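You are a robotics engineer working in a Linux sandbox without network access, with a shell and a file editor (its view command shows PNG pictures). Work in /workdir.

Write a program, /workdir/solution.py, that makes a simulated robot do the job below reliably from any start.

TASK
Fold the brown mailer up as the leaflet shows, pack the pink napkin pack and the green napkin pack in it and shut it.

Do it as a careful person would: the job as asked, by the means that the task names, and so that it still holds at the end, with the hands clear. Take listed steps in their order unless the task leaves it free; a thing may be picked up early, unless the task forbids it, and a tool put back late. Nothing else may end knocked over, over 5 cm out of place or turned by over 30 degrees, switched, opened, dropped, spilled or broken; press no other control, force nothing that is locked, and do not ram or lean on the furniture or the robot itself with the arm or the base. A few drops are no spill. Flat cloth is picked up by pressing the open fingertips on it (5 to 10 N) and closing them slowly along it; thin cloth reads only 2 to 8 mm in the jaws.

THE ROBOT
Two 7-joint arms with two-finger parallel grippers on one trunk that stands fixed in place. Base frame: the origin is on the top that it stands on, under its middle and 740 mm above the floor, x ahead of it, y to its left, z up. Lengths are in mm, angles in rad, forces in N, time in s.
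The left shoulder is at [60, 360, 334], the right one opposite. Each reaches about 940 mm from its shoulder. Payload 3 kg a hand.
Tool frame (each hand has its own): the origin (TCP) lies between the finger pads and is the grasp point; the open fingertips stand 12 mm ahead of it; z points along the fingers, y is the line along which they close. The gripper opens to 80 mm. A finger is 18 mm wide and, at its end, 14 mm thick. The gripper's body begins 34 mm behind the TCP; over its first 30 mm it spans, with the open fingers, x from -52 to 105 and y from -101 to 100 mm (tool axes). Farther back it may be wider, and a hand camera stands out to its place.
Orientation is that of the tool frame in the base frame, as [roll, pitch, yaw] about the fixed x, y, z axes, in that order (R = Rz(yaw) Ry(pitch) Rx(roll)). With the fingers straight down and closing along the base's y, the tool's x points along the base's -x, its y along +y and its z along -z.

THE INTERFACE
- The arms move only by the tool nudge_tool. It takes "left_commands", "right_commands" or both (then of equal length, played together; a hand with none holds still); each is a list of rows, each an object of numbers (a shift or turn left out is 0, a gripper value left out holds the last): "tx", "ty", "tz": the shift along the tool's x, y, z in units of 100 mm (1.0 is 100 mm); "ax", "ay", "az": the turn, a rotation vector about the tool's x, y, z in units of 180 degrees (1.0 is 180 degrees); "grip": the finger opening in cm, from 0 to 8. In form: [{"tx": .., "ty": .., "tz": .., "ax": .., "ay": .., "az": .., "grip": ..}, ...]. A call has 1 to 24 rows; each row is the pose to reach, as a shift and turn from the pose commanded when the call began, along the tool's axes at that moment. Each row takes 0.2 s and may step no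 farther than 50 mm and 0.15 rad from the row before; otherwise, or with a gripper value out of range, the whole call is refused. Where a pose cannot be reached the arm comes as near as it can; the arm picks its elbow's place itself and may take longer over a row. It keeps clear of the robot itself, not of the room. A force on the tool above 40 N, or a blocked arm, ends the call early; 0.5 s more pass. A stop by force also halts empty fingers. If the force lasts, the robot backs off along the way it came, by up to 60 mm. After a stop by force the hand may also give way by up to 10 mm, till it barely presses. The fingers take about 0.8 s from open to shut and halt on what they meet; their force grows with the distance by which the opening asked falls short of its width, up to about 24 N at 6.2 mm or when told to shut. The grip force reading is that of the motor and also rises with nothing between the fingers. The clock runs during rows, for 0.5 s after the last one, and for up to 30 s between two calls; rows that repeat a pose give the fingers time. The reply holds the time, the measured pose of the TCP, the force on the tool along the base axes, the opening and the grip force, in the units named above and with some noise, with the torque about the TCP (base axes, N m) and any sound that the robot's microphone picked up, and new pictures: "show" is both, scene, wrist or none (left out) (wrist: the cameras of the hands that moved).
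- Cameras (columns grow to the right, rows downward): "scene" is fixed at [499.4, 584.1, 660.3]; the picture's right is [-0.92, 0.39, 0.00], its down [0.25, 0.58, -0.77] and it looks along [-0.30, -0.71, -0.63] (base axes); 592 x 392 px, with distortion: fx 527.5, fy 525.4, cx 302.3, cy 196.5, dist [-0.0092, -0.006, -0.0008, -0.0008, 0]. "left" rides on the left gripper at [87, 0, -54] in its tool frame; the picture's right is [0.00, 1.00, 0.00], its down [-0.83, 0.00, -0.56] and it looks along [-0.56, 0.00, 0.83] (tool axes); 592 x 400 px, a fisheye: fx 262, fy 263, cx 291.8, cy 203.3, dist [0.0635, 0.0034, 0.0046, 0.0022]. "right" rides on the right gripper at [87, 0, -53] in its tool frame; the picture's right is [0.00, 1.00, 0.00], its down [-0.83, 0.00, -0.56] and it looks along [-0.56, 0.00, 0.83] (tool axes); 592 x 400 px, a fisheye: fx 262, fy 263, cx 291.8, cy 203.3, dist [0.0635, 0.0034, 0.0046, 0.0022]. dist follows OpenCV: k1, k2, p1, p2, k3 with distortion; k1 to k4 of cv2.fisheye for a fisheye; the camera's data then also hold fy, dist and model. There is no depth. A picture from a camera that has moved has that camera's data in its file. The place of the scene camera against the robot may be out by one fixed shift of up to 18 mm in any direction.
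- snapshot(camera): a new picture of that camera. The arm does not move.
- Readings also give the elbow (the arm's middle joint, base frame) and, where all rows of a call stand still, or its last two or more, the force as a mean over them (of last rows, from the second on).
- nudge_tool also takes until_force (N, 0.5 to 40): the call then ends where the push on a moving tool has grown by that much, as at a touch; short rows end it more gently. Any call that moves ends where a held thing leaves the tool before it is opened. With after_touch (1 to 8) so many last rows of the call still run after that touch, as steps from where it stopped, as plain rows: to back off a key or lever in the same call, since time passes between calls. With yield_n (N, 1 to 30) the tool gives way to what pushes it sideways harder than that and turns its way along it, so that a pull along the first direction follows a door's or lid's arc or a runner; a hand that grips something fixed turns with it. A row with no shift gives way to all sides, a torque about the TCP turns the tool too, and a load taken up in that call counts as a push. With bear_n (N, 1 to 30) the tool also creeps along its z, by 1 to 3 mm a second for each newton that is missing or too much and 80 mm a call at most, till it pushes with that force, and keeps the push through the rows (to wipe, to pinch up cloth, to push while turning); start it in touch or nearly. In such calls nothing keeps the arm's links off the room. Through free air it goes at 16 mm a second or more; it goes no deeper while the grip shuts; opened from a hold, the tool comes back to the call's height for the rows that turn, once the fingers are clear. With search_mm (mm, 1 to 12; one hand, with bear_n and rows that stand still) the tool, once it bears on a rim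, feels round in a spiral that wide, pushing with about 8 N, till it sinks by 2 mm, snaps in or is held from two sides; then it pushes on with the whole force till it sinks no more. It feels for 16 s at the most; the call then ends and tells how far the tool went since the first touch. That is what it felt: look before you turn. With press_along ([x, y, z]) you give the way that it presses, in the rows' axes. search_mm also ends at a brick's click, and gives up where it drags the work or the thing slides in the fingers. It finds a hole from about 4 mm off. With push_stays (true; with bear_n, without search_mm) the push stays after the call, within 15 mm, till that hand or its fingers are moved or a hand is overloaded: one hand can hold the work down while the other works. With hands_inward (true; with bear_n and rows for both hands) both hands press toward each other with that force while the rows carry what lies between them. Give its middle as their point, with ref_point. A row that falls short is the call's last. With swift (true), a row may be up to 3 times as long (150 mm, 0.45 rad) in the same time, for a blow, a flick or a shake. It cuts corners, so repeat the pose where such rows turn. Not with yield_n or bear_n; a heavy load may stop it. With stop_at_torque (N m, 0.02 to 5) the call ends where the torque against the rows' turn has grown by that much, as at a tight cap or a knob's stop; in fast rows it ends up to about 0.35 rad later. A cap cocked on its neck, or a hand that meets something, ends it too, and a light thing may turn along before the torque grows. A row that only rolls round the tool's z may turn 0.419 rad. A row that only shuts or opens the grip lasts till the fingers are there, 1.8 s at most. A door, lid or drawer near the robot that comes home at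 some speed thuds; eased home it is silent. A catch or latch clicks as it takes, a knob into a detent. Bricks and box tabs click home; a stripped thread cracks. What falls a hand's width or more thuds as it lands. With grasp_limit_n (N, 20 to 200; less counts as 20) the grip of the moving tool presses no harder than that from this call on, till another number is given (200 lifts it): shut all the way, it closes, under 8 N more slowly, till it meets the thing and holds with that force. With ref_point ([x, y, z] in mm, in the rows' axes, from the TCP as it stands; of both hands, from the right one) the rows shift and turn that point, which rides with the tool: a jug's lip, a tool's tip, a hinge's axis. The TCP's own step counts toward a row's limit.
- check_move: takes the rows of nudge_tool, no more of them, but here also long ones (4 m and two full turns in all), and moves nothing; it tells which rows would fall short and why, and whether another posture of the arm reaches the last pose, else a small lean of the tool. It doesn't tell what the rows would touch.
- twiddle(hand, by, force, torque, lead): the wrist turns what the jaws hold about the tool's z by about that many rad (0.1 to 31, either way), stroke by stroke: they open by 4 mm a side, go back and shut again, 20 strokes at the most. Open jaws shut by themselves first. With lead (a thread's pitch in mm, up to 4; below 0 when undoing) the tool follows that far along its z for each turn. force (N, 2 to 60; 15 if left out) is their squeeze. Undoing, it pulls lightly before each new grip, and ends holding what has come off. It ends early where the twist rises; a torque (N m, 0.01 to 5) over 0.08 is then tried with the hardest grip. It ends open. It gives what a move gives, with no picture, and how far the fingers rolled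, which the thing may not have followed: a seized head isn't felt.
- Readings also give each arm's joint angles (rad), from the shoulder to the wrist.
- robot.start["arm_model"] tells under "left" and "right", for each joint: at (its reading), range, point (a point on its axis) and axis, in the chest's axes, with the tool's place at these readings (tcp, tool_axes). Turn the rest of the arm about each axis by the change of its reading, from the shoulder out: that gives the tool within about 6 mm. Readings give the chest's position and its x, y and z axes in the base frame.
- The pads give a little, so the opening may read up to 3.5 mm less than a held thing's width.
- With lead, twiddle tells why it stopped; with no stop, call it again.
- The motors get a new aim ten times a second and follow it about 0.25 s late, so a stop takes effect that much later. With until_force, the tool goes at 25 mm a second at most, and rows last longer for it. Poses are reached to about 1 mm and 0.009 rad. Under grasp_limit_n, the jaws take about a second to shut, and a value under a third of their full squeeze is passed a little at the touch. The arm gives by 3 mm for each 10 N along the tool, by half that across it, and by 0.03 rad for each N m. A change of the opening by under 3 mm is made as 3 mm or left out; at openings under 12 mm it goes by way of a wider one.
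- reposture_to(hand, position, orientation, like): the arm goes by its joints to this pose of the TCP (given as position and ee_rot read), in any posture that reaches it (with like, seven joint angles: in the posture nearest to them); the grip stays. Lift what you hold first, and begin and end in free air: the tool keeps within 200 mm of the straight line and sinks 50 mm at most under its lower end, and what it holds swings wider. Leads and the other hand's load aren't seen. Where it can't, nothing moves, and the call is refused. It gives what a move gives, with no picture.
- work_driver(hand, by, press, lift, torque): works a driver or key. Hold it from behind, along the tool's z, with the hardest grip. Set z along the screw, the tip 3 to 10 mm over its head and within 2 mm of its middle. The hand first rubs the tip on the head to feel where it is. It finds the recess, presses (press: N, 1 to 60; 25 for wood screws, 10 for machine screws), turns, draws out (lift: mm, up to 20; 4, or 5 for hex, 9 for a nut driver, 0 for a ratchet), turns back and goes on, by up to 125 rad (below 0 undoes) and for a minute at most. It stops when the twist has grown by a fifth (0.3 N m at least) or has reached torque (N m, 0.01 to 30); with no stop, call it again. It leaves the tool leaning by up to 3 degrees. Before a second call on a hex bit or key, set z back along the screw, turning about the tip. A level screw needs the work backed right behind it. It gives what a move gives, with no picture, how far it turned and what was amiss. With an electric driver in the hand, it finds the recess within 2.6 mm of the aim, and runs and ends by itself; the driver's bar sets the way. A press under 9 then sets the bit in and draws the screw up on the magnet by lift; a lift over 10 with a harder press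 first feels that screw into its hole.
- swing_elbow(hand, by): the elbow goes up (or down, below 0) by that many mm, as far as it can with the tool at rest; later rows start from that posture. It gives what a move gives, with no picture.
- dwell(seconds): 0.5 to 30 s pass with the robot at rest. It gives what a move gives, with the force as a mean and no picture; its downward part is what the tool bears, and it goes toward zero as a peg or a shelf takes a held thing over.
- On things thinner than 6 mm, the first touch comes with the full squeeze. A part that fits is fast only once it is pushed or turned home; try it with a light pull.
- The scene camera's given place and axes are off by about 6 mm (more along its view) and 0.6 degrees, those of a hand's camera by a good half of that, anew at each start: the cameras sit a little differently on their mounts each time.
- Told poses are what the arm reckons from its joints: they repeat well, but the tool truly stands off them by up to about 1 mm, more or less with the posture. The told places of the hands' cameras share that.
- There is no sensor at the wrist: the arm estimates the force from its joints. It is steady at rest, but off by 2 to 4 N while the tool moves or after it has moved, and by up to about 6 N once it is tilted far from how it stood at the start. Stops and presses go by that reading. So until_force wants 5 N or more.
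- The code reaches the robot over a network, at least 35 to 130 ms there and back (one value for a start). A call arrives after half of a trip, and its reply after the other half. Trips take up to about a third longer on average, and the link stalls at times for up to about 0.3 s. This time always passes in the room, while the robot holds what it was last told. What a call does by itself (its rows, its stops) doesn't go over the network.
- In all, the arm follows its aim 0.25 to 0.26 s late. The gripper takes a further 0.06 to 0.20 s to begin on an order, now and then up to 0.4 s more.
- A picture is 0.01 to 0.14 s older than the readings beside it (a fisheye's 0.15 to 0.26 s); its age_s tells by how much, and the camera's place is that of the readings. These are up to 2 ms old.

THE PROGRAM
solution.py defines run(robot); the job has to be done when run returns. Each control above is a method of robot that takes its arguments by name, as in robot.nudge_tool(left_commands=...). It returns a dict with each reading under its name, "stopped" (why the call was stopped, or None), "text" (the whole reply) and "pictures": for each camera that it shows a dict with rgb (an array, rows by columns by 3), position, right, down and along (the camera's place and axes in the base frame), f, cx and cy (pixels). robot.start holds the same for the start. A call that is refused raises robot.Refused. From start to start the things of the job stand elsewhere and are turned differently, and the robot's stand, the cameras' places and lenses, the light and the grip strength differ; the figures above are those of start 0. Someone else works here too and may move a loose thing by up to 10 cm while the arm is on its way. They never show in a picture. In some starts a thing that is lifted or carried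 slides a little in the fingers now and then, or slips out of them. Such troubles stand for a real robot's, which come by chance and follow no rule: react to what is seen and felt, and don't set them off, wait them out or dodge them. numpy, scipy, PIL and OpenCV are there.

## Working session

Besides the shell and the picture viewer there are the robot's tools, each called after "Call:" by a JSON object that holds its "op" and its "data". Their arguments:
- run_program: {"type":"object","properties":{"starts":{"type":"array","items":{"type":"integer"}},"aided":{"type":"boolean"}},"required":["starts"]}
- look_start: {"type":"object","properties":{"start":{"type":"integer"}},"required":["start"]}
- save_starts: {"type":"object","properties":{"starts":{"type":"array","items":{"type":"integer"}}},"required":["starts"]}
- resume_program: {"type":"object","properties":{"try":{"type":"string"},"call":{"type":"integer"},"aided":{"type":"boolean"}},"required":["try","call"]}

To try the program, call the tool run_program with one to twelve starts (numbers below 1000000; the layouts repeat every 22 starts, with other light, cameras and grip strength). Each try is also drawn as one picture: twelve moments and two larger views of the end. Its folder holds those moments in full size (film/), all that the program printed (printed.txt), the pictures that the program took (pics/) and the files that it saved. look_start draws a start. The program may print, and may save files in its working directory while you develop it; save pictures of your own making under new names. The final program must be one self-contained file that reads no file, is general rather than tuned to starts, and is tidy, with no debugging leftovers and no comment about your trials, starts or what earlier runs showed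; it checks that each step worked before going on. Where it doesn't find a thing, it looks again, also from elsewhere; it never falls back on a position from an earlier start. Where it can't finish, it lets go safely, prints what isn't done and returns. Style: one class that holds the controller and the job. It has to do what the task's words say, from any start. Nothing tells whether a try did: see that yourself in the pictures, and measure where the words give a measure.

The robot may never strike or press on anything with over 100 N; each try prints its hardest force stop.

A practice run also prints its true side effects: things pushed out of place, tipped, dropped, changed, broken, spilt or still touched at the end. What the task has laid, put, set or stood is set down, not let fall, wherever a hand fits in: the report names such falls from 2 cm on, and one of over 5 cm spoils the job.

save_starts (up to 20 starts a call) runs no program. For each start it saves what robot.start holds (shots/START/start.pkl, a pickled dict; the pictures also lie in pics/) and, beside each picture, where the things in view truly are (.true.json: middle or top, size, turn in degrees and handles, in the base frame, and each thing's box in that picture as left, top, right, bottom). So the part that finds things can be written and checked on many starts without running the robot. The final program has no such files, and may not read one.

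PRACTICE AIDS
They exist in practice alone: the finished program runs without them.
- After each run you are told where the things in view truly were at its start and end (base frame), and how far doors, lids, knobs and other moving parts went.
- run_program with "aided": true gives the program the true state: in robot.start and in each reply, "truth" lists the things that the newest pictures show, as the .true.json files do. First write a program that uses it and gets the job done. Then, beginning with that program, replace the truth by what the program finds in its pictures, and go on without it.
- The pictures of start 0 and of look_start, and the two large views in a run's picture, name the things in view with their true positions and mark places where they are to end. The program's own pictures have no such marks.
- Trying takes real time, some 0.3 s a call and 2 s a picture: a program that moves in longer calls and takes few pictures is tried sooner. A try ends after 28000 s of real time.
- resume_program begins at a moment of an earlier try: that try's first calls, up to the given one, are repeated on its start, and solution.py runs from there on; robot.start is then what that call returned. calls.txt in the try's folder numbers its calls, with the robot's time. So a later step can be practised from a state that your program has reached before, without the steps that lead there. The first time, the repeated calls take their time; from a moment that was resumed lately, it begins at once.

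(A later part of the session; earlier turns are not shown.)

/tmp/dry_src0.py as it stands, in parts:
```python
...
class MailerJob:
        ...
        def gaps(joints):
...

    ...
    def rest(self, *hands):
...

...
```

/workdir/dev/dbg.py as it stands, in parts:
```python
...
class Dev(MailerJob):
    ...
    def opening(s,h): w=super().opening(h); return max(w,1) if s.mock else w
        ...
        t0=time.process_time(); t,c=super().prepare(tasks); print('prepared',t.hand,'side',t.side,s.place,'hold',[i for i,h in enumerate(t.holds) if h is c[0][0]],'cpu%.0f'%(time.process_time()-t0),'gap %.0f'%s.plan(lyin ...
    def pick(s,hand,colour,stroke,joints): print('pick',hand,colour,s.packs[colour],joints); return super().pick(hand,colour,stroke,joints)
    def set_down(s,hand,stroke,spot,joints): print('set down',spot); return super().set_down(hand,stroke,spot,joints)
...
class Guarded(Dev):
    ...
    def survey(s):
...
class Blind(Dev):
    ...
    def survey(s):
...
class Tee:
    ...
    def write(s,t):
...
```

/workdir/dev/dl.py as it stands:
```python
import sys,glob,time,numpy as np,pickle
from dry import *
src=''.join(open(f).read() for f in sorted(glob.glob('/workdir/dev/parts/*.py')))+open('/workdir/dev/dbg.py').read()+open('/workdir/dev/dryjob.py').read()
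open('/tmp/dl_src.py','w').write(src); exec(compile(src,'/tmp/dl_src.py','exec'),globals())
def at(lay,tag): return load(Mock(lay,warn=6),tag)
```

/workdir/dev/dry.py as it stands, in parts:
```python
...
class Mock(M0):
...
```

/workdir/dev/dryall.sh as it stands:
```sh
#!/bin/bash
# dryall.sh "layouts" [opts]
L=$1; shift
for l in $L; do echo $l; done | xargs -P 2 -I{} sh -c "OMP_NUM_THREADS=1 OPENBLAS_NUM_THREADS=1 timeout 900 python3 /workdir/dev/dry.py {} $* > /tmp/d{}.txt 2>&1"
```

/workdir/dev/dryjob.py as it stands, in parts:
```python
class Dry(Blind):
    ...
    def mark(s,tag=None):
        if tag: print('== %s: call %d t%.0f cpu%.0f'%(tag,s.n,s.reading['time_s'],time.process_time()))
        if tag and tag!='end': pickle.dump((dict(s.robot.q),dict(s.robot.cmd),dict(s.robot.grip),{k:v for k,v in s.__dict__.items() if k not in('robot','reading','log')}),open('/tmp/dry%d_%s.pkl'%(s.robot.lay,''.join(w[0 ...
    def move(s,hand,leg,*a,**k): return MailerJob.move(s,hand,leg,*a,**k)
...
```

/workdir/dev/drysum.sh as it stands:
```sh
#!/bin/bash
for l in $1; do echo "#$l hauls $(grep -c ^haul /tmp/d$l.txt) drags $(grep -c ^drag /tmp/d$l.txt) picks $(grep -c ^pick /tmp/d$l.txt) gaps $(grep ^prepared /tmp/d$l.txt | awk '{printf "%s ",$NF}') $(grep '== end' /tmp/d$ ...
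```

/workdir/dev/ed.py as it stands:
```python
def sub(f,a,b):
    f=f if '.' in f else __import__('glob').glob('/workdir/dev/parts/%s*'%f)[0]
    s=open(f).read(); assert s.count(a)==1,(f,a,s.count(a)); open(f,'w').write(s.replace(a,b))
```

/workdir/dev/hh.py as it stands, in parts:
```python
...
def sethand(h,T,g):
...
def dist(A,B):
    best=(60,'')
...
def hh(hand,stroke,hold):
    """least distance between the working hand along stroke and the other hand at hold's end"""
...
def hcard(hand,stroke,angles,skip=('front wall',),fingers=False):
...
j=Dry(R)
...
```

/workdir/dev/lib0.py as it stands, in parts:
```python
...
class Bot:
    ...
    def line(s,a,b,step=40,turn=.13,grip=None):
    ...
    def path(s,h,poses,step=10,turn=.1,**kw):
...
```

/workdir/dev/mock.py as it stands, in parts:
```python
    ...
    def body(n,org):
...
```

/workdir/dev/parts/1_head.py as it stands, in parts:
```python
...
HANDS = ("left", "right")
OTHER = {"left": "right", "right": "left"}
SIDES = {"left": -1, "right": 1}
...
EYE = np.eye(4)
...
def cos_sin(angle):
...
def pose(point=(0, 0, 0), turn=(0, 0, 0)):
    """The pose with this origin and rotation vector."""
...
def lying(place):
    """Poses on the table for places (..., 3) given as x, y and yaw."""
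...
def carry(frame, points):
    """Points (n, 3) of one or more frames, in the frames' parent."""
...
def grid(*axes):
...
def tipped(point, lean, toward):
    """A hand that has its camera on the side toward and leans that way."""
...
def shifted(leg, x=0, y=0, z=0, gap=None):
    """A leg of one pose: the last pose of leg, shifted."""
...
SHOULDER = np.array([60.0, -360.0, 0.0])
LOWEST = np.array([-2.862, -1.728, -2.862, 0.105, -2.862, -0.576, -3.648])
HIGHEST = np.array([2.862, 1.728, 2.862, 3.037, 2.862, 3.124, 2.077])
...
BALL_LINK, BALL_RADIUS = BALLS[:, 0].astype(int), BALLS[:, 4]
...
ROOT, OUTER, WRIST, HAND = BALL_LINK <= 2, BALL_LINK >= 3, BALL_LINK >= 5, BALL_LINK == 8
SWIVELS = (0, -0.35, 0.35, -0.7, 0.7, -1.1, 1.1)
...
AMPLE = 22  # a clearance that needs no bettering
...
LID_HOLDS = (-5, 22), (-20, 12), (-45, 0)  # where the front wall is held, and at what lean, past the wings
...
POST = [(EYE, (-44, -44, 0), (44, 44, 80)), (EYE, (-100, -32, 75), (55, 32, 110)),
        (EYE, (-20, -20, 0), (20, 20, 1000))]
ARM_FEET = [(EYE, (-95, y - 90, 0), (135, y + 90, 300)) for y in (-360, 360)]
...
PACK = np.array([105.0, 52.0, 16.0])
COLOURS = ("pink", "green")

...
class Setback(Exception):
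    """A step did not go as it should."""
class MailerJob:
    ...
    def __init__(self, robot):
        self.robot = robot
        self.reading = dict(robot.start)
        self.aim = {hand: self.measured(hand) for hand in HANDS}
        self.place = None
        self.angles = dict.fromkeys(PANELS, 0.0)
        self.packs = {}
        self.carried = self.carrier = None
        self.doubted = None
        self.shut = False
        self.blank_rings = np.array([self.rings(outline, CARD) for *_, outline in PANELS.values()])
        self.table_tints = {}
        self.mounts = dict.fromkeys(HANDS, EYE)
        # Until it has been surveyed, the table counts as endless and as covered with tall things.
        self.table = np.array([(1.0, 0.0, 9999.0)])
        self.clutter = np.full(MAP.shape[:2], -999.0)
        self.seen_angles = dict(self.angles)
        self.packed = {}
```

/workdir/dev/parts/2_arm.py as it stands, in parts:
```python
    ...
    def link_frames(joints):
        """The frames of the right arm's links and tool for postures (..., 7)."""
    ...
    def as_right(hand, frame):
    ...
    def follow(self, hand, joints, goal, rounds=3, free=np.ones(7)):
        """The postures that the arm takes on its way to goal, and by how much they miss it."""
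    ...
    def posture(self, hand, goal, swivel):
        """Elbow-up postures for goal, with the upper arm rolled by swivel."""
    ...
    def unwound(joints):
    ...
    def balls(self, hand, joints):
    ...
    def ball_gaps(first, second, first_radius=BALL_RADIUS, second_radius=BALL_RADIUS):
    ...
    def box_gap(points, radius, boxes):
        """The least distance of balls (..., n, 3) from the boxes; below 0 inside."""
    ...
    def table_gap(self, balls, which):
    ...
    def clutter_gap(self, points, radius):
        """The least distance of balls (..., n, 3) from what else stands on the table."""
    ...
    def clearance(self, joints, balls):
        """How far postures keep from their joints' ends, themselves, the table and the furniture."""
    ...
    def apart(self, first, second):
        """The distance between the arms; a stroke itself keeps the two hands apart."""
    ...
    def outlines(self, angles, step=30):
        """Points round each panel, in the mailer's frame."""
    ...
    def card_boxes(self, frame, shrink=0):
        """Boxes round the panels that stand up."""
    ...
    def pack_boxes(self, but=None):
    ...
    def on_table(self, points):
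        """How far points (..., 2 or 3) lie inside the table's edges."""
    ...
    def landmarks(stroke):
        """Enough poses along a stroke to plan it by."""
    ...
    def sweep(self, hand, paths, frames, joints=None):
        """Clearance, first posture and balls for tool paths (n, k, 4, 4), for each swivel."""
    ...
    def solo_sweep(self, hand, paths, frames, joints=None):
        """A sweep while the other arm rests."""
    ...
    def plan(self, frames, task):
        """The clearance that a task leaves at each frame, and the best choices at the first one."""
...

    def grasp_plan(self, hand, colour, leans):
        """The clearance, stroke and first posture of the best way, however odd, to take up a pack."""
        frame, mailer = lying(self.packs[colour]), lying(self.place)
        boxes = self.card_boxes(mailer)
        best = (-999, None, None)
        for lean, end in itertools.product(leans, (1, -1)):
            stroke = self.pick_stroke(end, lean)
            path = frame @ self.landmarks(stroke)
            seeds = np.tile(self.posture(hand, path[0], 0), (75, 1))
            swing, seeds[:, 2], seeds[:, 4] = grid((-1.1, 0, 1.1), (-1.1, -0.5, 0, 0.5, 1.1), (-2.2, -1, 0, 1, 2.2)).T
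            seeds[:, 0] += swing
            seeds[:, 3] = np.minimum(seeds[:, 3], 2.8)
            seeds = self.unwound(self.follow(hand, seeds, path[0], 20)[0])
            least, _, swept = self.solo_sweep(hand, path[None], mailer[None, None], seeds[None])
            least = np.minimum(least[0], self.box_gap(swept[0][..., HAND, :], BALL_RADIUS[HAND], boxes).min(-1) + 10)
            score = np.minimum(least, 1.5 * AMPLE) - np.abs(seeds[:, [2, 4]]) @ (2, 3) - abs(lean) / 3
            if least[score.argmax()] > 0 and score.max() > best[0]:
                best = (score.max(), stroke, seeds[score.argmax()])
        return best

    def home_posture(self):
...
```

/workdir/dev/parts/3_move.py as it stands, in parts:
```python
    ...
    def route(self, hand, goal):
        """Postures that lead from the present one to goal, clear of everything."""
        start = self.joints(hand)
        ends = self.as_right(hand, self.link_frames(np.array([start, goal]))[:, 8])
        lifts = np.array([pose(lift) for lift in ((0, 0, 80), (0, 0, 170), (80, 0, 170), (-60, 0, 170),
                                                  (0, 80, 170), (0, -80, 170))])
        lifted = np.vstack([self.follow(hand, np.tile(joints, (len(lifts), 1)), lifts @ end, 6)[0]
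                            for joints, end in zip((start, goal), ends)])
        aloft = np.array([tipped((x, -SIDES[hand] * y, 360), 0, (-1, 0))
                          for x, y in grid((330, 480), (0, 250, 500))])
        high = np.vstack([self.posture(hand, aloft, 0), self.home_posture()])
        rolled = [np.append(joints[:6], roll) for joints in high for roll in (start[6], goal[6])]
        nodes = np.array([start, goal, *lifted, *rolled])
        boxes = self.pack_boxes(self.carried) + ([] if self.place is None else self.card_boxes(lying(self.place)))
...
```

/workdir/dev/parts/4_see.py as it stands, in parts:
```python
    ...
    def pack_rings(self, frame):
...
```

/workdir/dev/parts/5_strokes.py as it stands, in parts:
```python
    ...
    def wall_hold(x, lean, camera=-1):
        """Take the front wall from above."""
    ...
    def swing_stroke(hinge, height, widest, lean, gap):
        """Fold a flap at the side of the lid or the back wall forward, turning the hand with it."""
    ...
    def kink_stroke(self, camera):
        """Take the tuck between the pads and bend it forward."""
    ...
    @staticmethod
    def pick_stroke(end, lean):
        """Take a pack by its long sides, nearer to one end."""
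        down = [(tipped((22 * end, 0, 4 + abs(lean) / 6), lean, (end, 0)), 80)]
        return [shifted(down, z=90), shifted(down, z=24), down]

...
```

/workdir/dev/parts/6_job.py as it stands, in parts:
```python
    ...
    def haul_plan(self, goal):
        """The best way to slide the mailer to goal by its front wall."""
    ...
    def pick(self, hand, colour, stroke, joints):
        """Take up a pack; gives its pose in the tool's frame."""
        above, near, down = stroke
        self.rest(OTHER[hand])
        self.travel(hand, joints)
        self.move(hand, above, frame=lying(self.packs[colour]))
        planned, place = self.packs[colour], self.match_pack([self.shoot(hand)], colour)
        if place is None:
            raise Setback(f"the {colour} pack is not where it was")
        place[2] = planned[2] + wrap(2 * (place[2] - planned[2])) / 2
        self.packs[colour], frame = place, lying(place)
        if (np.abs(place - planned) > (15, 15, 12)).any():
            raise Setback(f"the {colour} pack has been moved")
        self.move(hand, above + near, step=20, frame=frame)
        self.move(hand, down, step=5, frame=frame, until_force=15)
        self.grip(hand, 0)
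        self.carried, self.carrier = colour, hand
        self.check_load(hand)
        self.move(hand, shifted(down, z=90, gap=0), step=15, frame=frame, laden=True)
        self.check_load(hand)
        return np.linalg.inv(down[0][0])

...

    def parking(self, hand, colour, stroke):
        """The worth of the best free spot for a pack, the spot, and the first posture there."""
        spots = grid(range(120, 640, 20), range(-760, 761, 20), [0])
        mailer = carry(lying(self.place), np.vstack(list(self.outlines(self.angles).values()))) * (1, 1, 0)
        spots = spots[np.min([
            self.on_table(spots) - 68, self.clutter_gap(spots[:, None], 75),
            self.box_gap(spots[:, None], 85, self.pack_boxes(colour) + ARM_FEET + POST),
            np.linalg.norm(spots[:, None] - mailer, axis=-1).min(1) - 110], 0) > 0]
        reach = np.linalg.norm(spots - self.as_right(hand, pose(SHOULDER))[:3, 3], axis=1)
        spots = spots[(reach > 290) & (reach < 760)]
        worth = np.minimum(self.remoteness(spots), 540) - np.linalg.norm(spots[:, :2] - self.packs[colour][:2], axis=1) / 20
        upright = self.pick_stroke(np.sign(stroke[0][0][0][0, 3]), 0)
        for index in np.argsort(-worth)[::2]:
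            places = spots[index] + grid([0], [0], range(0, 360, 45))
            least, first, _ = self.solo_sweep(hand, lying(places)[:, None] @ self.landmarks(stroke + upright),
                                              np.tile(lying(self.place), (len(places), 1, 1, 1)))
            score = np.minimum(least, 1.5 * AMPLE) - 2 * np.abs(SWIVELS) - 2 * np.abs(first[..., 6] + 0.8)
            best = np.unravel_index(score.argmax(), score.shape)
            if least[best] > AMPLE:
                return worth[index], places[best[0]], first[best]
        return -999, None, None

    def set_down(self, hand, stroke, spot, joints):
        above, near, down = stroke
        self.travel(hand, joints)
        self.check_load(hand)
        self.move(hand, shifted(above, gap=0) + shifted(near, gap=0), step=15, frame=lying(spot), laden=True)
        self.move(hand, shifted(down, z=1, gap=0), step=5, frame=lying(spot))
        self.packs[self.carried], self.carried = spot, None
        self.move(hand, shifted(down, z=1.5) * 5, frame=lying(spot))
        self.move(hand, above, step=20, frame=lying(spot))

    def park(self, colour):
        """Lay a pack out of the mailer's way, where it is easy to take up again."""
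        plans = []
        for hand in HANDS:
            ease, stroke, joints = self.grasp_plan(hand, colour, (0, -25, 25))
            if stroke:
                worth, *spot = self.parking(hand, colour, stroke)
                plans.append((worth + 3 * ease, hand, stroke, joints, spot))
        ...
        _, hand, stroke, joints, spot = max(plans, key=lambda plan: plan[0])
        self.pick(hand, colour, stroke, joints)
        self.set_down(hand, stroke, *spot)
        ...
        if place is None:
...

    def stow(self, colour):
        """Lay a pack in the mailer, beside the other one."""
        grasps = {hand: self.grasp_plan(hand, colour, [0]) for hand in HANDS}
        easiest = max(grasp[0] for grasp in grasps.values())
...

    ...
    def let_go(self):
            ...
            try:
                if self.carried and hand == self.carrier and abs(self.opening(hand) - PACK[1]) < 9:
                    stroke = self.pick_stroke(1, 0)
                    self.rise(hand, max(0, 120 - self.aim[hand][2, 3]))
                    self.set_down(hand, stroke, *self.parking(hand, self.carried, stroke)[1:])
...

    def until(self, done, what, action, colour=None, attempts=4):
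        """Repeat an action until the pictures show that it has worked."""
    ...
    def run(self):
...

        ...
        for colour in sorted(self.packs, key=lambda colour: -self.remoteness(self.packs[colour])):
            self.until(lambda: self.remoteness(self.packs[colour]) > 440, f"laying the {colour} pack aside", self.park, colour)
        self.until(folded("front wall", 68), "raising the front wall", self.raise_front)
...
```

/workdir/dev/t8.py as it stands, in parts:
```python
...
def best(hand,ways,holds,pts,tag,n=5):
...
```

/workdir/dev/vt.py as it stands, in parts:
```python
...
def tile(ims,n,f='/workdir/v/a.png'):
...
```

```bash
cd /workdir/dev; cat > t9.py <<'E'
from hh import *
j.angles.update(lid=3,tuck=0)
S={'w80':j.swing_stroke(86,112,156,10,80),'w40':j.swing_stroke(86,112,156,10,40),'kink+':j.kink_stroke(1)}
box={'front wall':90,'back wall':90,'lid':3,**{f'{s} {n}':90 for s in SIDES for n in('outer wall','wall top','inner wall','front ear','back ear','wing')}}
for H in [(x,l,-1) for x,l in ((-5,22),(5,22),(12,22),(-5,15),(0,15),(-15,12),(-10,10),(-20,8),(-30,5),(-35,0),(-42,0))]:
    print(H,*['%s %s'%(n,hh('right',s,j.wall_hold(*H))[0]) for n,s in S.items()],'card',hcard('left',j.wall_hold(*H),box),hcard('right',j.wall_hold(*H),box))
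E
python3 t9.py; sed -n 50,65p kin.py | cut -c1-250
```

```text
(-5, 22, -1) w80 29 w40 11 kink+ 42 card (3, 'left_l7_0|left lid wing', 3) (10, 'right_palm|lid', 2)
(5, 22, -1) w80 20 w40 2 kink+ 32 card (3, 'left_cam|left outer wall', 3) (3, 'right_cam|left outer wall', 3)
(12, 22, -1) w80 15 w40 -4 kink+ 26 card (-3, 'left_cam|left outer wall', 3) (-3, 'right_cam|left outer wall', 3)
(-5, 15, -1) w80 15 w40 -3 kink+ 24 card (10, 'left_palm|lid', 2) (10, 'right_palm|lid', 2)
(0, 15, -1) w80 10 w40 -8 kink+ 19 card (10, 'left_cam|left outer wall', 3) (10, 'right_cam|left outer wall', 3)
(-15, 12, -1) w80 18 w40 -1 kink+ 26 card (11, 'left_palm|lid', 2) (11, 'right_palm|lid', 2)
(-10, 10, -1) w80 9 w40 -10 kink+ 16 card (11, 'left_palm|lid', 2) (11, 'right_palm|lid', 2)
(-20, 8, -1) w80 14 w40 -5 kink+ 20 card (11, 'left_palm|lid', 2) (11, 'right_palm|lid', 2)
(-30, 5, -1) w80 17 w40 -2 kink+ 22 card (11, 'left_palm|lid', 2) (11, 'right_palm|lid', 2)
(-35, 0, -1) w80 9 w40 -9 kink+ 13 card (11, 'left_palm|lid', 2) (11, 'right_palm|lid', 2)
(-42, 0, -1) w80 16 w40 -3 kink+ 20 card (11, 'left_palm|left lid wing', 1) (11, 'right_palm|left lid wing', 1)
LINK={0:[np.vstack([box((-154,-60),(-90,90),(0,15)),cyl([0,0,0],Z,75,0,15),cyl([0,0,0],Z,57,100,140),box((-130,-100),(-55,55),(0,75))])],
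 1:[np.vstack([cyl([0,0,0],Z,55,-192,-150),cyl([0,0,0],Y,55,-129,0,ch=15)])],
 2:[np.vstack([cyl([0,0,0],Y,55,-194,-150),cyl([0,0,0],Z,55,0,129,ch=15)])],
 3:[np.vstack([cyl([0,0,0],Z,55,-121,-90),cyl([82.5,0,0],Y,55,0,111,ch=15)])],
 4:[np.vstack([cyl([-82.5,0,0],Y,55,95,124),cyl([0,0,0],Z,55,0,111,ch=15)])],
 5:[np.vstack([cyl([0,0,0],Z,55,-265,-210),box((-25,25),(50,95),(-130,-120))]),np.vstack([box((-25,25),(50,95),(-130,-120)),box((-30,30),(80,128),(-55,-45))]),np.vstack([cyl([0,0,0],Y,50,44,130,ch=15),box((-30,30),(80,128),(-55,-45))])],
 6:[np.vstack([cyl([0,0,0],Z,48,-44,56,ch=8),cyl([88,0,0],Y,44,-51,82,ch=8)])],
 7:[np.vstack([cyl([0,0,0],Z,44,52,107),cyl([0,0,84],[1,1,0],20,0,95,ch=5)])]}
# hand in the tool frame
def handpts():
    P=[]
    for z,x,y in [(-34,12,92),(-38,24,99),(-46,30,102),(-70,31.6,103),(-95,30,101),(-104,24,97)]:
        P+=list(box((-x,x),(-y+8,y-8),(z,)))+list(box((-x+7,x-7),(-y,y),(z,)))
    return np.array(P)
def rbox(c,R,s): return np.array(c)+box((-s[0],s[0]),(-s[1],s[1]),(-s[2],s[2]))@R.T
RC=Rot.from_rotvec([0,-np.radians(34.1),0]).as_matrix()
```

```bash
cd /workdir/dev; cat > t9.py <<'E'
from hh import *
j.angles.update(lid=3,tuck=0)
S={'w80':j.swing_stroke(86,112,156,10,80),'w60':j.swing_stroke(86,112,156,10,60),'kink+':j.kink_stroke(1)}
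box={'front wall':90,'back wall':90,'lid':3,**{f'{s} {n}':90 for s in SIDES for n in('outer wall','wall top','inner wall','front ear','back ear','wing')}}
G={h:[g for g in G[h] if 'palm' not in m.geom(g).name] for h in HANDS}
import hh; G0=hh.G
for H in [(x,l,-1) for x,l in ((-5,22),(-5,18),(-10,16),(-15,15),(-18,13),(-22,12),(-42,0))]:
    hh.G=G0; print(H,*['%s %s'%(n,hh.hh('right',s,j.wall_hold(*H))[0]) for n,s in S.items()],'card',hcard('left',j.wall_hold(*H),box),end=' '); hh.G=G; print(hcard('left',j.wall_hold(*H),box))
E
python3 t9.py
```

```text
(-5, 22, -1) w80 29 w60 20 kink+ 42 card (3, 'left_l7_0|left lid wing', 3) (3, 'left_l7_0|left lid wing', 3)
(-5, 18, -1) w80 21 w60 12 kink+ 32 card (10, 'left_palm|lid', 2) (12, 'left_l7_0|left lid wing', 3)
(-10, 16, -1) w80 22 w60 13 kink+ 32 card (10, 'left_palm|lid', 2) (12, 'left_l7_0|left lid wing', 3)
(-15, 15, -1) w80 24 w60 17 kink+ 34 card (9, 'left_l7_0|left lid wing', 3) (9, 'left_l7_0|left lid wing', 3)
(-18, 13, -1) w80 23 w60 15 kink+ 32 card (11, 'left_l7_0|left lid wing', 3) (11, 'left_l7_0|left lid wing', 3)
(-22, 12, -1) w80 25 w60 15 kink+ 33 card (9, 'left_l7_0|left lid wing', 3) (9, 'left_l7_0|left lid wing', 3)
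(-42, 0, -1) w80 16 w60 7 kink+ 20 card (11, 'left_palm|left lid wing', 1) (15, 'left_l7_0|left lid wing', 3)
```

```bash
cd /workdir/dev; python3 - <<'E'
from ed import sub
sub('1','LID_HOLDS = (-5, 22), (-20, 12), (-45, 0)  # where the front wall is held, and at what lean, past the wings','LID_HOLDS = (-8, 16, -1), (-5, 22, 1), (-20, 12, 1), (-45, 0, 1)  # holds on the front wall that clear the wings')
sub('6','for gap in (80, 40)]\n        holds = [self.wall_hold(*hold, 1) for hold in LID_HOLDS]','for gap in (80, 60)]\n        holds = [self.wall_hold(*hold) for hold in LID_HOLDS]')
sub('6','self.wall_hold(*hold, 1) for hold in LID_HOLDS','self.wall_hold(*hold) for hold in LID_HOLDS')
sub('2','BALL_RADIUS[arm], card) + 12]','BALL_RADIUS[arm], card) + 6]')
sub('6','''        while gaps.max() > 0:
            score = np.where(gaps > 0, gaps - cost + 1.5 * checks, -999)''','''        haste = 1.5  # the longer the search, the more it favours what is nearly checked
        while gaps.max() > 0:
            haste += 0.08
            score = np.where(gaps > 0, gaps - cost + haste * checks, -999)''')
E
cat > t10.py <<'E'
from dl import *
N='q1 q2 q3 q4 q5 q6 q7 own table post other miss'.split()
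def why(j,hand,colour,leans):
    frame=lying(j.packs[colour]); res=[]
    for lean,end in itertools.product(leans,(1,-1)):
        stroke=j.pick_stroke(end,lean); path=frame@j.landmarks(stroke)
        seeds=np.tile(j.posture(hand,path[0],0),(75,1))
        swing,seeds[:,2],seeds[:,4]=grid((-1.1,0,1.1),(-1.1,-.5,0,.5,1.1),(-2.2,-1,0,1,2.2)).T
        seeds[:,0]+=swing; seeds[:,3]=np.minimum(seeds[:,3],2.8); q=q0=j.unwound(j.follow(hand,seeds,path[0],20)[0]); out=[]
        for T in path:
            q,miss=j.follow(hand,q,T); b=j.balls(hand,q)
            own=j.ball_gaps(b[...,WRIST,:],b[...,ROOT,:],BALL_RADIUS[WRIST],BALL_RADIUS[ROOT]).min((-1,-2))
            out.append(np.column_stack([400*np.minimum(q-LOWEST,HIGHEST-q),own,j.table_gap(b,OUTER&~HAND),j.box_gap(b[...,OUTER,:],BALL_RADIUS[OUTER],POST),j.apart(b,j.balls(OTHER[hand],j.home_posture())),np.where(miss>3,-miss,99)]))
        o=np.min(out,0); k=o.min(1).argmax(); res.append((o[k].min(),lean,end,' '.join('%s%.0f'%(N[i],o[k,i]) for i in np.argsort(o[k])[:2]),q0[k]))
    for r in sorted(res,key=lambda r:-r[0])[:3]: print('    ',hand,*r[1:])
if __name__=='__main__':
  for lay,c in ((1,'green'),(13,'green'),(11,'pink'),(21,'pink'),(3,'pink'),(0,'pink')):
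    j=Dry(Mock(lay)); j.yaw=0; j.NOTOUR=1; j.survey(); print(lay,c,j.packs[c])
    for h in HANDS: why(j,h,c,(0,-25,25,-45,45)); g=j.grasp_plan(h,c,(0,-25,25)); print('      plan',g[0],g[1] and j.parking(h,c,g[1])[:2])
E
python3 t10.py
```

```text
1 green [207. 324.  45.]
     left 45 1 q428 own40 [-1.3 -0.3  1.1  3.   0.7  1.2 -3.2]
     left -45 -1 q4-14 miss-7 [-1.1 -0.5  1.1  3.1  0.9  1.3 -0.1]
     left 0 1 q4-27 own-24 [-1.3 -0.4  1.1  3.  -2.3 -0.4 -0.3]
      plan -999 None
     right 0 1 other-23 post88 [ 0.9  0.9  0.6  1.4 -0.6  1.  -2.3]
     right -25 -1 other-27 q228 [ 0.7  1.5  1.5  1.1 -1.2  1.8  1. ]
     right -45 1 other-34 post10 [ 2.4  1.3 -1.1  1.8  1.5  0.3 -3.3]
      plan -999 None
13 green [ 218.  317. -127.]
     left 45 -1 q425 own42 [-1.4 -0.4  1.2  3.   0.8  1.2 -3.2]
     left -45 1 q4-14 miss-4 [-1.1 -0.5  1.1  3.1  1.   1.3 -0. ]
     left 25 -1 q4-41 own-3 [-0.9 -0.8  1.2  3.1  1.2  1.2 -3.1]
      plan -999 None
     right 0 -1 other-15 post93 [ 0.9  0.9  0.6  1.5 -0.6  1.  -2.4]
     right -25 -1 other-17 post56 [ 1.   0.7  0.4  1.8 -1.   0.4 -2. ]
     right -45 -1 other-20 post-20 [ 1.5  0.7 -0.2  1.8 -1.7  0.2 -1. ]
      plan -999 None
11 pink [ 235. -394. -150.]
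     left 45 -1 table62 other68 [ 0.5  1.4  1.1  1.3 -0.4  0.9 -1.4]
     left -45 1 other36 q246 [ 0.5  1.5  1.2  1.2 -0.6  0.9  1.8]
     left 25 -1 other28 q269 [ 0.5  1.4  1.2  1.2 -0.9  1.1 -1.1]
      plan 14.806965703212795 (-999, None)
     right 45 -1 table62 q764 [ 0.9 -0.1 -0.8  2.9 -0.4  1.1 -3.2]
     right -45 1 q433 own39 [ 1.1 -0.3 -1.1  3.  -0.6  1.2  0.1]
     right 25 -1 q4-6 own35 [ 0.7 -0.4 -0.9  3.1 -0.7  0.9 -3.1]
      plan -999 None
21 pink [ 224. -338.  144.]
     left 0 -1 other-7 q293 [ 0.6  1.4  1.3  1.3 -1.3  1.4 -1.9]
     left -25 1 other-21 q216 [ 0.7  1.6  1.5  1.  -1.2  1.8  1.1]
     left -45 -1 other-27 table62 [ 0.6  1.   0.9  1.7 -1.9  1.  -1.2]
      plan -999 None
     right 45 -1 q460 table62 [-1.3 -0.2  1.1  2.9  0.5  1.2 -3.1]
     right -45 1 q418 own30 [-1.1 -0.4  1.1  3.   0.7  1.2 -0.1]
     right 25 -1 q4-13 own14 [-1.  -0.6  1.1  3.1  0.9  1.1 -3.3]
      plan -999 None
3 pink [  28. -138.  -63.]
     left -25 -1 other8 post14 [ 0.4  1.   1.2  2.1 -0.7  1.2  1. ]
     left 0 1 post4 other32 [ 2.7  0.7 -1.1  2.3  0.9  0.8 -3.2]
     left -25 1 post-13 other75 [ 0.7  0.4  0.9  2.4 -1.6  0.5 -1.4]
      plan -5.0237230627359235 (np.float64(500.69898220147473), array([140., 640., 225.]))
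     right -25 -1 own-2 q417 [ 2.1 -0.2 -0.4  3.   2.7  0.1  0.2]
     right -25 1 post-13 q46 [ 2.3 -0.3 -0.7  3.  -0.4  0.9  0.1]
     right 0 -1 q4-26 post-18 [ 0.9 -0.6  1.3  3.1  1.2  0.6  2.1]
      plan -999 None
0 pink [ 261. -488. -128.]
     left 45 -1 other20 q225 [ 0.7  1.5  1.1  0.9 -0.4  0.7 -1.1]
     left -45 1 other-24 miss-21 [ 1.3  1.5 -0.4  0.4  1.2  1.   1.7]
     left 25 -1 other-30 miss-25 [ 1.1  1.6  1.3  0.2 -0.9  1.2 -1. ]
      plan -999 None
     right 45 -1 q454 own58 [ 0.7 -0.1 -0.8  2.9 -0.9  1.  -3.4]
     right 45 1 q432 own48 [-2.2 -0.3  1.2  3.   1.1  1.2 -2.9]
     right -45 1 q428 own29 [ 0.5 -0.2 -0.8  3.  -1.   1.  -0.3]
      plan -11.204791176665891 (np.float64(536.75), array([ 300., -540.,  135.]))
```

```bash
cd /workdir/dev; cat > t11.py <<'E'
from dl import *
import hh
def pick(end,lean,skew=0,off=22):
    down=[(tipped((off*end,0,3.5+9*abs(cos_sin(lean)[1])),lean,np.multiply(end,cos_sin(skew))),80)]
    return [shifted(down,z=90),shifted(down,z=24),down]
if 0:
 for lean in (25,30,33,-30,-40,-45):
    hh.sethand('right',pick(1,lean)[-1][0][0],80); hh.d.mocap_pos[hh.m.body('table').mocapid[0]]=[0,0,-.015]; hh.d.joint('pink').qpos=[0,0,.008,1,0,0,0]; mujoco.mj_kinematics(hh.m,hh.d)
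    B=[g for g in hh.G['right'] if '_f' not in hh.m.geom(g).name]
    print(lean,hh.dist(B,[hh.m.geom('table').id]),hh.dist(B,[hh.m.geom('pink').id]),hh.dist(hh.G['right'],[hh.m.geom('table').id]))
def gap(j,hand,place,stroke,other):
    path=lying(place)@np.array([l[0][0] for l in stroke])
    seeds=np.tile(j.posture(hand,path[0],0),(75,1))
    swing,seeds[:,2],seeds[:,4]=grid((-1.1,0,1.1),(-1.1,-.5,0,.5,1.1),(-2.2,-1,0,1,2.2)).T
    seeds[:,0]+=swing; seeds[:,3]=np.minimum(seeds[:,3],2.8); seeds=j.unwound(j.follow(hand,seeds,path[0],20)[0])
    least,_,swept=j.sweep(hand,path[None],EYE[None,None],seeds[None])
    return [np.minimum(least,j.apart(swept,j.balls(OTHER[hand],o)).min(-1)).max() for o in other]
j=Dry(Mock(1)); j.yaw=0; j.NOTOUR=1; j.survey()
H=j.home_posture(); H2=H.copy(); H2[0]=-2.6; print(H)
for place in [(207,324,45),(218,317,-127),(235,-394,-150),(224,-338,144),(242,-339,165),(261,-336,90),(28,-138,-63),(261,-488,-128),(200,-360,90),(200,-360,0),(200,-360,135)]:
    near='left' if place[1]>0 else 'right'; o='%s '%(place,)
    for hand in (near,OTHER[near]):
        r=[(gap(j,hand,place,pick(e,l,k,f),[H,H2]),(e,l,k,f)) for e in (1,-1) for l in ((0,28,-25,-42) if hand==near else (0,25,-25)) for k in (0,-20,20) for f in (22,36,-30)]
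        for i in ((0,) if hand==near else (0,1)):
            b=max(r,key=lambda x:x[0][i]); o+=' | %s%d %.0f %s'%(hand[0],i,b[0][i],b[1])
    print(o)
E
sed -i 's/^if 0:/if 1:/' t11.py; time python3 t11.py
```

```text
25 (23, 'right_cam|table') (60, '') (20, 'right_f1_|table')
30 (14, 'right_cam|table') (26, 'right_palm|pink') (14, 'right_cam|table')
33 (8, 'right_cam|table') (25, 'right_palm|pink') (4, 'right_f-1|table')
-30 (35, 'right_block|table') (19, 'right_block|pink') (4, 'right_f-1|table')
-40 (32, 'right_palm|table') (9, 'right_block|pink') (4, 'right_f-1|table')
-45 (16, 'right_block|table') (5, 'right_block|pink') (4, 'right_f-1|table')
[-1.3 -0.4  0.   2.5  0.   1.1 -1.3]
(207, 324, 45)  | l0 42 (-1, -42, -20, -30) | r0 11 (1, 25, -20, -30) | r1 40 (1, 25, -20, 22)
(218, 317, -127)  | l0 43 (1, -42, -20, -30) | r0 15 (1, -25, -20, 36) | r1 35 (-1, 25, -20, 22)
(235, -394, -150)  | r0 65 (1, -42, 0, -30) | l0 43 (-1, 25, 20, 36) | l1 86 (-1, 25, 0, 36)
(224, -338, 144)  | r0 65 (1, -42, 20, -30) | l0 15 (1, -25, 20, 36) | l1 55 (-1, 25, 20, 22)
(242, -339, 165)  | r0 65 (1, -42, -20, -30) | l0 48 (-1, 25, 20, 36) | l1 86 (-1, 25, 20, 36)
(261, -336, 90)  | r0 56 (-1, -42, -20, -30) | l0 74 (1, 25, -20, 36) | l1 74 (1, 25, -20, 36)
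(28, -138, -63)  | r0 2 (-1, 28, 20, -30) | l0 8 (-1, -25, 0, 22) | l1 3 (-1, -25, 20, 22)
(261, -488, -128)  | r0 65 (1, -42, -20, -30) | l0 -2 (-1, 25, 20, 36) | l1 49 (-1, 25, 20, 36)
(200, -360, 90)  | r0 -11 (1, -42, 20, -30) | l0 14 (1, 25, -20, 36) | l1 14 (1, 25, -20, 36)
(200, -360, 0)  | r0 51 (-1, -42, 0, -30) | l0 29 (1, 25, 20, 36) | l1 73 (1, 25, 20, 36)
(200, -360, 135)  | r0 41 (1, -42, 20, -30) | l0 -25 (1, -25, 20, 36) | l1 9 (-1, 0, 0, 36)
real	0m41.160s
user	0m40.233s
sys	0m0.143s
```

```bash
cd /workdir/dev; python3 - <<'E'
from ed import sub
sub('5','''    def pick_stroke(end, lean):
        """Take a pack by its long sides, nearer to one end."""
        down = [(tipped((22 * end, 0, 4 + abs(lean) / 6), lean, (end, 0)), 80)]''','''    def pick_stroke(end, lean, offset, skew):
        """Take a pack by its long sides, so far off its middle; a skewed pack turns into line."""
        down = [(tipped((offset * end, 0, 4 + abs(lean) / 7), lean, np.multiply(end, cos_sin(skew))), 80)]''')
sub('2','''    def grasp_plan(self, hand, colour, leans):''','''    def grasp_plan(self, hand, colour, grasps):''')
sub('2','''        for lean, end in itertools.product(leans, (1, -1)):
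            stroke = self.pick_stroke(end, lean)
''','''        for (lean, offset, skew), end in itertools.product(grasps, (1, -1)):
            oddness = abs(lean) / 3 + abs(skew) / 4
            if 1.5 * AMPLE - oddness < best[0] + 4:
                continue
            stroke = self.pick_stroke(end, lean, offset, skew)
''')
sub('2','@ (2, 3) - abs(lean) / 3','@ (2, 3) - oddness')
sub('1','''COLOURS = (''','''GRASPS = [(lean, offset, skew) for lean, offset in ((0, 22), (-25, -25), (25, 30), (-42, -30)) for skew in (0, -20, 20)]
COLOURS = (''')
sub('1','self.carried = self.carrier = None','self.carried = self.grasp = None')
sub('6','self.carried, self.carrier = colour, hand','self.carried, self.grasp = colour, (hand, stroke)')
sub('6','self.grasp_plan(hand, colour, (0, -25, 25))','self.grasp_plan(hand, colour, GRASPS)')
sub('6','self.grasp_plan(hand, colour, [0])','self.grasp_plan(hand, colour, GRASPS[:1])')
sub('6','(reach > 290)','(reach > 300)')
sub('6','''        upright = self.pick_stroke(np.sign(stroke[0][0][0][0, 3]), 0)
''','')
sub('6','self.landmarks(stroke + upright)','self.landmarks(stroke)')
sub('6','''                if self.carried and hand == self.carrier and abs(self.opening(hand) - PACK[1]) < 9:
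                    stroke = self.pick_stroke(1, 0)
''','''                if self.carried and hand == self.grasp[0] and abs(self.opening(hand) - PACK[1]) < 9:
                    stroke = self.grasp[1]
''')
sub('3','''for lift in ((0, 0, 80), (0, 0, 170), (80, 0, 170), (-60, 0, 170),
                                                  (0, 80, 170), (0, -80, 170))])''','''for lift in ((0, 0, 80), (0, 0, 170), (80, 0, 170), (-60, 0, 170),
                                                  (0, 80, 170), (0, -80, 170), (120, 0, 20), (200, 0, 90))])''')
sub('dbg.py',"print('pick',hand,colour,s.packs[colour],joints)","print('pick',hand,colour,s.packs[colour],joints,'lean %.0f'%np.degrees(np.arccos(-stroke[0][0][0][2,2])))")
E
timeout 570 ./dryall.sh "0 1 3 11 13 21 8 12 16 2" to=back; ./drysum.sh "0 1 3 11 13 21 8 12 16 2" 2>/dev/null; grep -h "^pick\|^set\|^prepared" /tmp/d{1,3,11,13,21,8,12,16,2}.txt | cut -c1-120
```

```text
#0 hauls 0 drags 0 picks 0 gaps  
AttributeError: Can't get local object 'dry.<locals>.until'
#1 hauls 0 drags 0 picks 0 gaps  
AttributeError: Can't get local object 'dry.<locals>.until'
#3 hauls 0 drags 0 picks 0 gaps  
AttributeError: Can't get local object 'dry.<locals>.until'
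#11 hauls 0 drags 0 picks 0 gaps  
AttributeError: Can't get local object 'dry.<locals>.until'
#13 hauls 0 drags 0 picks 0 gaps  
AttributeError: Can't get local object 'dry.<locals>.until'
#21 hauls 0 drags 0 picks 0 gaps  
AttributeError: Can't get local object 'dry.<locals>.until'
#8 hauls 0 drags 0 picks 0 gaps  
AttributeError: Can't get local object 'dry.<locals>.until'
#12 hauls 0 drags 0 picks 0 gaps  
AttributeError: Can't get local object 'dry.<locals>.until'
#16 hauls 0 drags 0 picks 0 gaps  
AttributeError: Can't get local object 'dry.<locals>.until'
#2 hauls 0 drags 0 picks 0 gaps  
AttributeError: Can't get local object 'dry.<locals>.until'
```

```bash
cd /workdir/dev; sed -i "s/if k not in('robot','reading','log')}),open/if k not in('robot','reading','log','until')}),open/" dryjob.py
timeout 570 ./dryall.sh "0 1 3 11 13 21 8 12 16 2" to=back; ./drysum.sh "0 1 3 11 13 21 8 12 16 2" 2>/dev/null | grep -v stop; grep -h "^pick\|^set\|^prepared" /tmp/d{1,3,11,13,21,8,12,16,2}.txt | cut -c1-120
```

```text
#0 hauls 0 drags 2 picks 1 gaps 14   call 72 t163 cpu6
#1 hauls 0 drags 1 picks 2 gaps 23   call 77 t158 cpu6
#3 hauls 0 drags 0 picks 0 gaps   call 47 t88 cpu8
Setback (laying the pink pack aside): no arm can lay the pink pack aside.
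NOT DONE laying the pink pack aside did not work
#11 hauls 0 drags 1 picks 2 gaps 17   call 78 t156 cpu5
#13 hauls 0 drags 1 picks 2 gaps 23   call 77 t154 cpu6
#21 hauls 0 drags 0 picks 5 gaps   call 80 t128 cpu5
NOT DONE laying the green pack aside did not work
#8 hauls 0 drags 2 picks 1 gaps 26   call 86 t170 cpu5
#12 hauls 0 drags 2 picks 1 gaps 32   call 80 t169 cpu7
#16 hauls 0 drags 2 picks 1 gaps 24   call 87 t170 cpu6
#2 hauls 0 drags 2 picks 2 gaps 23   call 84 t176 cpu7
pick left green [207. 324.  45.] [-0.1 -0.1  0.   3.   0.2  1.   0.1] lean 42
set down [320. 540. 315.]
pick right pink [ 235. -324.  -79.] [ 1.7 -0.3 -1.   3.  -0.8  1.1 -0. ] lean 42
set down [ 320. -540.  270.]
prepared left side right [302.6   1.   72.4] hold [0] cpu2 gap 23
pick right pink [ 235. -394. -150.] [ 0.1 -0.1  0.   2.9 -0.3  1.1 -0.2] lean 42
set down [ 320. -540.  225.]
pick right green [172. 212. -45.] [ 1.3  0.4  0.1  2.1 -0.1  0.6 -1. ] lean 0
set down [ 180. -640.  270.]
prepared right side left [299.9   0.7 114.4] hold [0] cpu2 gap 17
pick right pink [ 242. -339.  165.] [-0.  -0.  -0.   2.8  0.2  1.1  0.1] lean 42
set down [ 320. -540.  225.]
pick left green [ 218.  317. -127.] [-0.2 -0.1  0.   3.   0.3  1.   0.2] lean 42
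set down [320. 540. 135.]
prepared left side right [304.8  20.6  69.4] hold [0] cpu2 gap 23
pick right pink [ 224. -338.  144.] [-0.2 -0.1 -0.   2.9  0.3  1.   0.2] lean 42
set down [ 280. -580.  225.]
pick right green [251. 305. -35.] [ 0.7  0.8  0.6  1.6 -0.6  0.9 -0.9] lean 0
set down [260. 340. 315.]
pick right green [260. 340. 315.] [ 0.5  1.3  1.3  1.4 -1.3  1.3 -0.6] lean 0
set down [260. 340. 315.]
pick right green [260. 340. 315.] [ 0.5  1.3  1.3  1.4 -1.3  1.3 -0.6] lean 0
set down [260. 340. 315.]
pick right green [260. 340. 315.] [ 0.5  1.3  1.3  1.4 -1.3  1.3 -0.6] lean 0
set down [260. 340. 315.]
pick left pink [199. -88.  57.] [ 0.6  0.2  0.6  2.5 -0.3  0.4 -0.7] lean 0
set down [220. 620.  45.]
prepared left side right [231.  122.6  69. ] hold [1] cpu4 gap 26
pick left pink [ 118. -133.  108.] [ 0.3  0.7  1.1  2.3 -0.9  0.8 -2.3] lean 0
set down [220. 620. 225.]
prepared left side right [245.   29.4  92. ] hold [0] cpu5 gap 32
pick left pink [136. -99.  26.] [-0.   0.5  1.2  2.6 -0.1  0.4  1.7] lean 25
set down [140. 660.   0.]
prepared left side right [231.  122.6  67. ] hold [1] cpu4 gap 24
pick left green [ 258.  416. -114.] [-1.3 -0.3  0.9  3.   0.5  0.9 -3.2] lean 25
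set down [320. 540. 315.]
pick left pink [ 235. -192.   -1.] [ 1.2  0.5  0.   2.1  0.   0.6 -1.9] lean 0
set down [220. 640. 135.]
prepared right side left [321.2  42.8 102. ] hold [0] cpu4 gap 23
```

```bash
cd /workdir/dev; python3 - <<'E'
from ed import sub
import glob
sub('1','''GRASPS = [(lean, offset, skew) for lean, offset in ((0, 22), (-25, -25), (25, 30), (-42, -30)) for skew in (0, -20, 20)]''',
'''GRASPS = [(lean, offset, skew) for lean, offset in ((0, 22), (-25, -25), (-25, 25), (25, 30), (-42, -30))
          for skew in (0, -20, 20)]''')
f=glob.glob('parts/6*')[0]; s=open(f).read()
def swap(name,nxt,new):
    global s
    a=s.index('    def %s('%name); b=s.index(nxt,a+10); s=s[:a]+new+s[b:]
swap('parking','    def set_down','''    def parking(self, hand, colour, stroke):
        """The worth of the best free spot for a pack, the spot, and the first posture there."""
        spots = grid(range(120, 640, 20), range(-760, 761, 20), [0])
        mailer = carry(lying(self.place), np.vstack(list(self.outlines(self.angles).values()))) * (1, 1, 0)
        reach = np.linalg.norm(spots - self.as_right(hand, pose(SHOULDER))[:3, 3], axis=1)
        spots = spots[np.min([
            reach - 300, 760 - reach, self.on_table(spots) - 48, self.clutter_gap(spots[:, None], 75),
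            self.box_gap(spots[:, None], 85, self.pack_boxes(colour) + ARM_FEET + POST),
            np.linalg.norm(spots[:, None] - mailer, axis=-1).min(1) - 110], 0) > 0]
        worth = np.minimum(self.remoteness(spots), 540) - np.linalg.norm(spots[:, :2] - self.packs[colour][:2], axis=1) / 20
        for index in np.argsort(-worth)[::2]:
            places = spots[index] + grid([0], [0], range(0, 360, 30))
            least, first, _ = self.solo_sweep(hand, lying(places)[:, None] @ self.landmarks(stroke),
                                              np.tile(lying(self.place), (len(places), 1, 1, 1)))
            inside = self.on_table(carry(lying(places), self.pack_rings(EYE)[0, 0])).min(1, keepdims=True)
            least = np.minimum(least, inside + 10)
            score = np.minimum(least, 1.5 * AMPLE) - 2 * np.abs(SWIVELS) - 2 * np.abs(first[..., 6] + 0.8)
            best = np.unravel_index(score.argmax(), score.shape)
            if least[best] > AMPLE:
                return worth[index], places[best[0]], first[best]
        return -999, None, None

    def park_plan(self, colour, least=-99):
        """The best way to take a pack to a spot that is worth so much at least, or None."""
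        plans = [(-999, None)]
        for hand in HANDS:
            ease, stroke, joints = self.grasp_plan(hand, colour, GRASPS)
            if stroke:
                worth, *spot = self.parking(hand, colour, stroke)
                plans += [(worth + 3 * ease, (hand, stroke, joints, spot))] * bool(worth > least)
        return max(plans, key=lambda plan: plan[0])[1]

    def aside(self, colour):
        """Whether a pack lies as far out of the mailer's way as it needs to, or as it can."""
        remoteness = self.remoteness(self.packs[colour])
        return remoteness > 440 or not self.park_plan(colour, remoteness + 40)

''')
a=s.index('        plans = []\n        for hand in HANDS:\n            ease'); b=s.index('        self.pick(hand, colour, stroke, joints)',a)
s=s[:a]+'''        plan = self.park_plan(colour)
        if not plan:
            raise Setback(f"no arm can take up the {colour} pack")
        hand, stroke, joints, spot = plan
'''+s[b:]
s=s.replace('self.until(lambda: self.remoteness(self.packs[colour]) > 440, f"laying','self.until(lambda: self.aside(colour), f"laying')
open(f,'w').write(s)
E
timeout 570 ./dryall.sh "3 21" to=back; ./drysum.sh "3 21" 2>/dev/null | grep -v stop; grep -h "^pick\|^set\|^prepared" /tmp/d{3,21}.txt | cut -c1-120
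```

```text
#3 hauls 0 drags 2 picks 1 gaps 13   call 86 t176 cpu9
#21 hauls 0 drags 2 picks 1 gaps 32   call 72 t158 cpu10
pick left pink [  28. -138.  -63.] [ 0.4  0.9  1.2  2.1 -0.7  1.2  1. ] lean 25
set down [120. 660. 330.]
prepared left side right [221.7  14.7  96. ] hold [0] cpu4 gap 13
pick right pink [ 224. -338.  144.] [-0.2 -0.1 -0.   2.9  0.3  1.   0.2] lean 42
set down [ 300. -560.   90.]
prepared right side left [276.6 -18.2 100. ] hold [0] cpu4 gap 32
```

```bash
cd /workdir/dev; timeout 570 ./dryall.sh "0 8"; ./drysum.sh "0 8" 2>/dev/null; grep -h "^haul\|^prepared\|^==" /tmp/d8.txt | cut -c1-120
```

```text
#0 hauls 7 drags 2 picks 4 gaps 14 24 17 16 25 20 24 10 30 11 15 15 5 7 13   call 541 t1247 cpu159
      !! {'right q7': 2.07}
      !! {'right q7': 2.08}
#8 hauls 10 drags 2 picks 1 gaps 26 19 12   call 170 t373 cpu140
Setback (folding the ears): the right arm finds no free way.
NOT DONE folding the ears did not work
== laying the green pack aside: call 19 t40 cpu1
== laying the pink pack aside: call 19 t40 cpu1
== raising the front wall: call 38 t69 cpu1
prepared left side right [231.  122.6  69. ] hold [1] cpu4 gap 26
== raising the back wall: call 86 t169 cpu6
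haul right [231.9 122.4  69. ] [223.5 121.2 166.5] [215. 120. 264.]
prepared left side left [215.4 120.1 264.5] hold [0] cpu10 gap 19
== folding the ears: call 129 t282 cpu16
haul right [216.2 120.3 264.7] [245.6 100.1 317.2] [275.   80.  369.7]
haul right [216.5 121.8 264.6] [223.3 100.9 369.6] [230.   80.  474.6]
haul right [216.8 120.9 263.6] [245.9 100.5 316.1] [275.   80.  368.6]
haul right [217.5 121.8 263.3] [246.2 100.9 315.8] [275.   80.  368.3]
haul right [219.7 120.3 263.3] [247.4 100.2 315.8] [275.   80.  368.3]
haul right [219.6 121.8 263.9] [247.3 100.9 316.4] [275.   80.  368.9]
haul right [219.7 122.2 263.6] [247.4 101.1 316.1] [275.   80.  368.6]
haul right [217.7 121.9 263.6] [246.4 100.9 316.1] [275.   80.  368.6]
haul right [219.  123.1 263.5] [247.  101.5 316. ] [275.   80.  368.5]
prepared right side right [274.7  79.  367.9] hold [0] cpu14 gap 12
== end: call 170 t373 cpu140
```

```bash
cd /workdir/dev; cat > t12.py <<'E'
from dl import *
j=at(8,'fte'); j.rest(*HANDS)
hand,hold,q,route=j.haul_plan(np.array([275,80,369.]))
print(hand,q,hold[0][0][0][:3,3],j.place)
def gaps(joints):
    balls=j.balls(hand,joints); boxes=j.pack_boxes()+j.card_boxes(lying(j.place)); other=j.balls(OTHER[hand],j.joints(OTHER[hand]))
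    return np.stack([400*np.minimum(joints-LOWEST,HIGHEST-joints).min(-1),j.box_gap(balls[:,OUTER],BALL_RADIUS[OUTER],POST),j.clearance(joints,balls),j.ball_gaps(balls,other).min((-1,-2)),j.box_gap(balls[:,OUTER],BALL_RADIUS[OUTER],boxes),j.table_gap(balls,HAND)-10],-1)
T=j.as_right(hand,j.link_frames(q)[8])
for lift in ((0,0,0),(0,0,40),(0,0,80),(0,0,170),(80,0,170),(0,-80,170),(0,80,170),(-60,0,170),(0,-120,20),(0,0,260)):
    r=j.follow(hand,q,pose(lift)@T,6)[0]; print(lift,r,gaps(r[None])[0])
try: print(j.route(hand,q))
except Setback as e: print(e)
E
python3 t12.py
```

```text
right [ 0.3  0.7  1.1  2.2 -0.9  0.8  0.6] [-42. -99. 114.] [216.2 120.3 264.7]
(0, 0, 0) [ 0.3  0.7  1.1  2.2 -0.9  0.8  0.6] [330.7  14.7  14.7  41.5  41.6  90. ]
(0, 0, 40) [ 0.3  0.6  1.2  2.2 -0.8  0.9  0.5] [327.3   9.8   9.8  37.4  60.5 130. ]
(0, 0, 80) [ 0.2  0.6  1.3  2.2 -0.7  0.9  0.5] [329.2   5.2   5.2  39.2  65.7 170. ]
(0, 0, 170) [-0.   0.5  1.6  2.2 -0.5  1.1  0.4] [352.9  -1.3  -1.3  19.2 116.2 260. ]
(80, 0, 170) [-0.1  0.5  1.5  2.1 -0.5  1.1  0.2] [374.4  57.3  57.3  54.8  56.4 260. ]
(0, -80, 170) [-0.6  0.5  2.   2.4 -0.5  1.   0.3] [247.1 -20.1 -20.1  88.3 109.8 260. ]
(0, 80, 170) [ 0.4  0.6  1.3  1.8 -0.6  1.2  0.4] [450.7  42.1  42.1 -39.  127.2 260. ]
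(-60, 0, 170) [ 0.1  0.5  1.6  2.2 -0.5  1.1  0.5] [347.8 -30.5 -30.5  -8.5 160.6 260. ]
(0, -120, 20) [-0.2  0.5  1.5  2.6 -0.8  0.6  0.5] [166.   14.1  14.1 156.3  49.1 110. ]
(0, 0, 260) [-0.2  0.4  1.8  2.  -0.4  1.2  0.3] [405.   -5.   -5.    3.7 175.9 350. ]
[[-1.3 -0.4  0.   2.5  0.   1.1 -1.3]
 [-1.2 -0.2  0.3  2.   0.1  1.3 -0.9]
 [-0.1  0.5  1.5  2.1 -0.5  1.1  0.2]
 [ 0.3  0.7  1.1  2.2 -0.9  0.8  0.6]]
```

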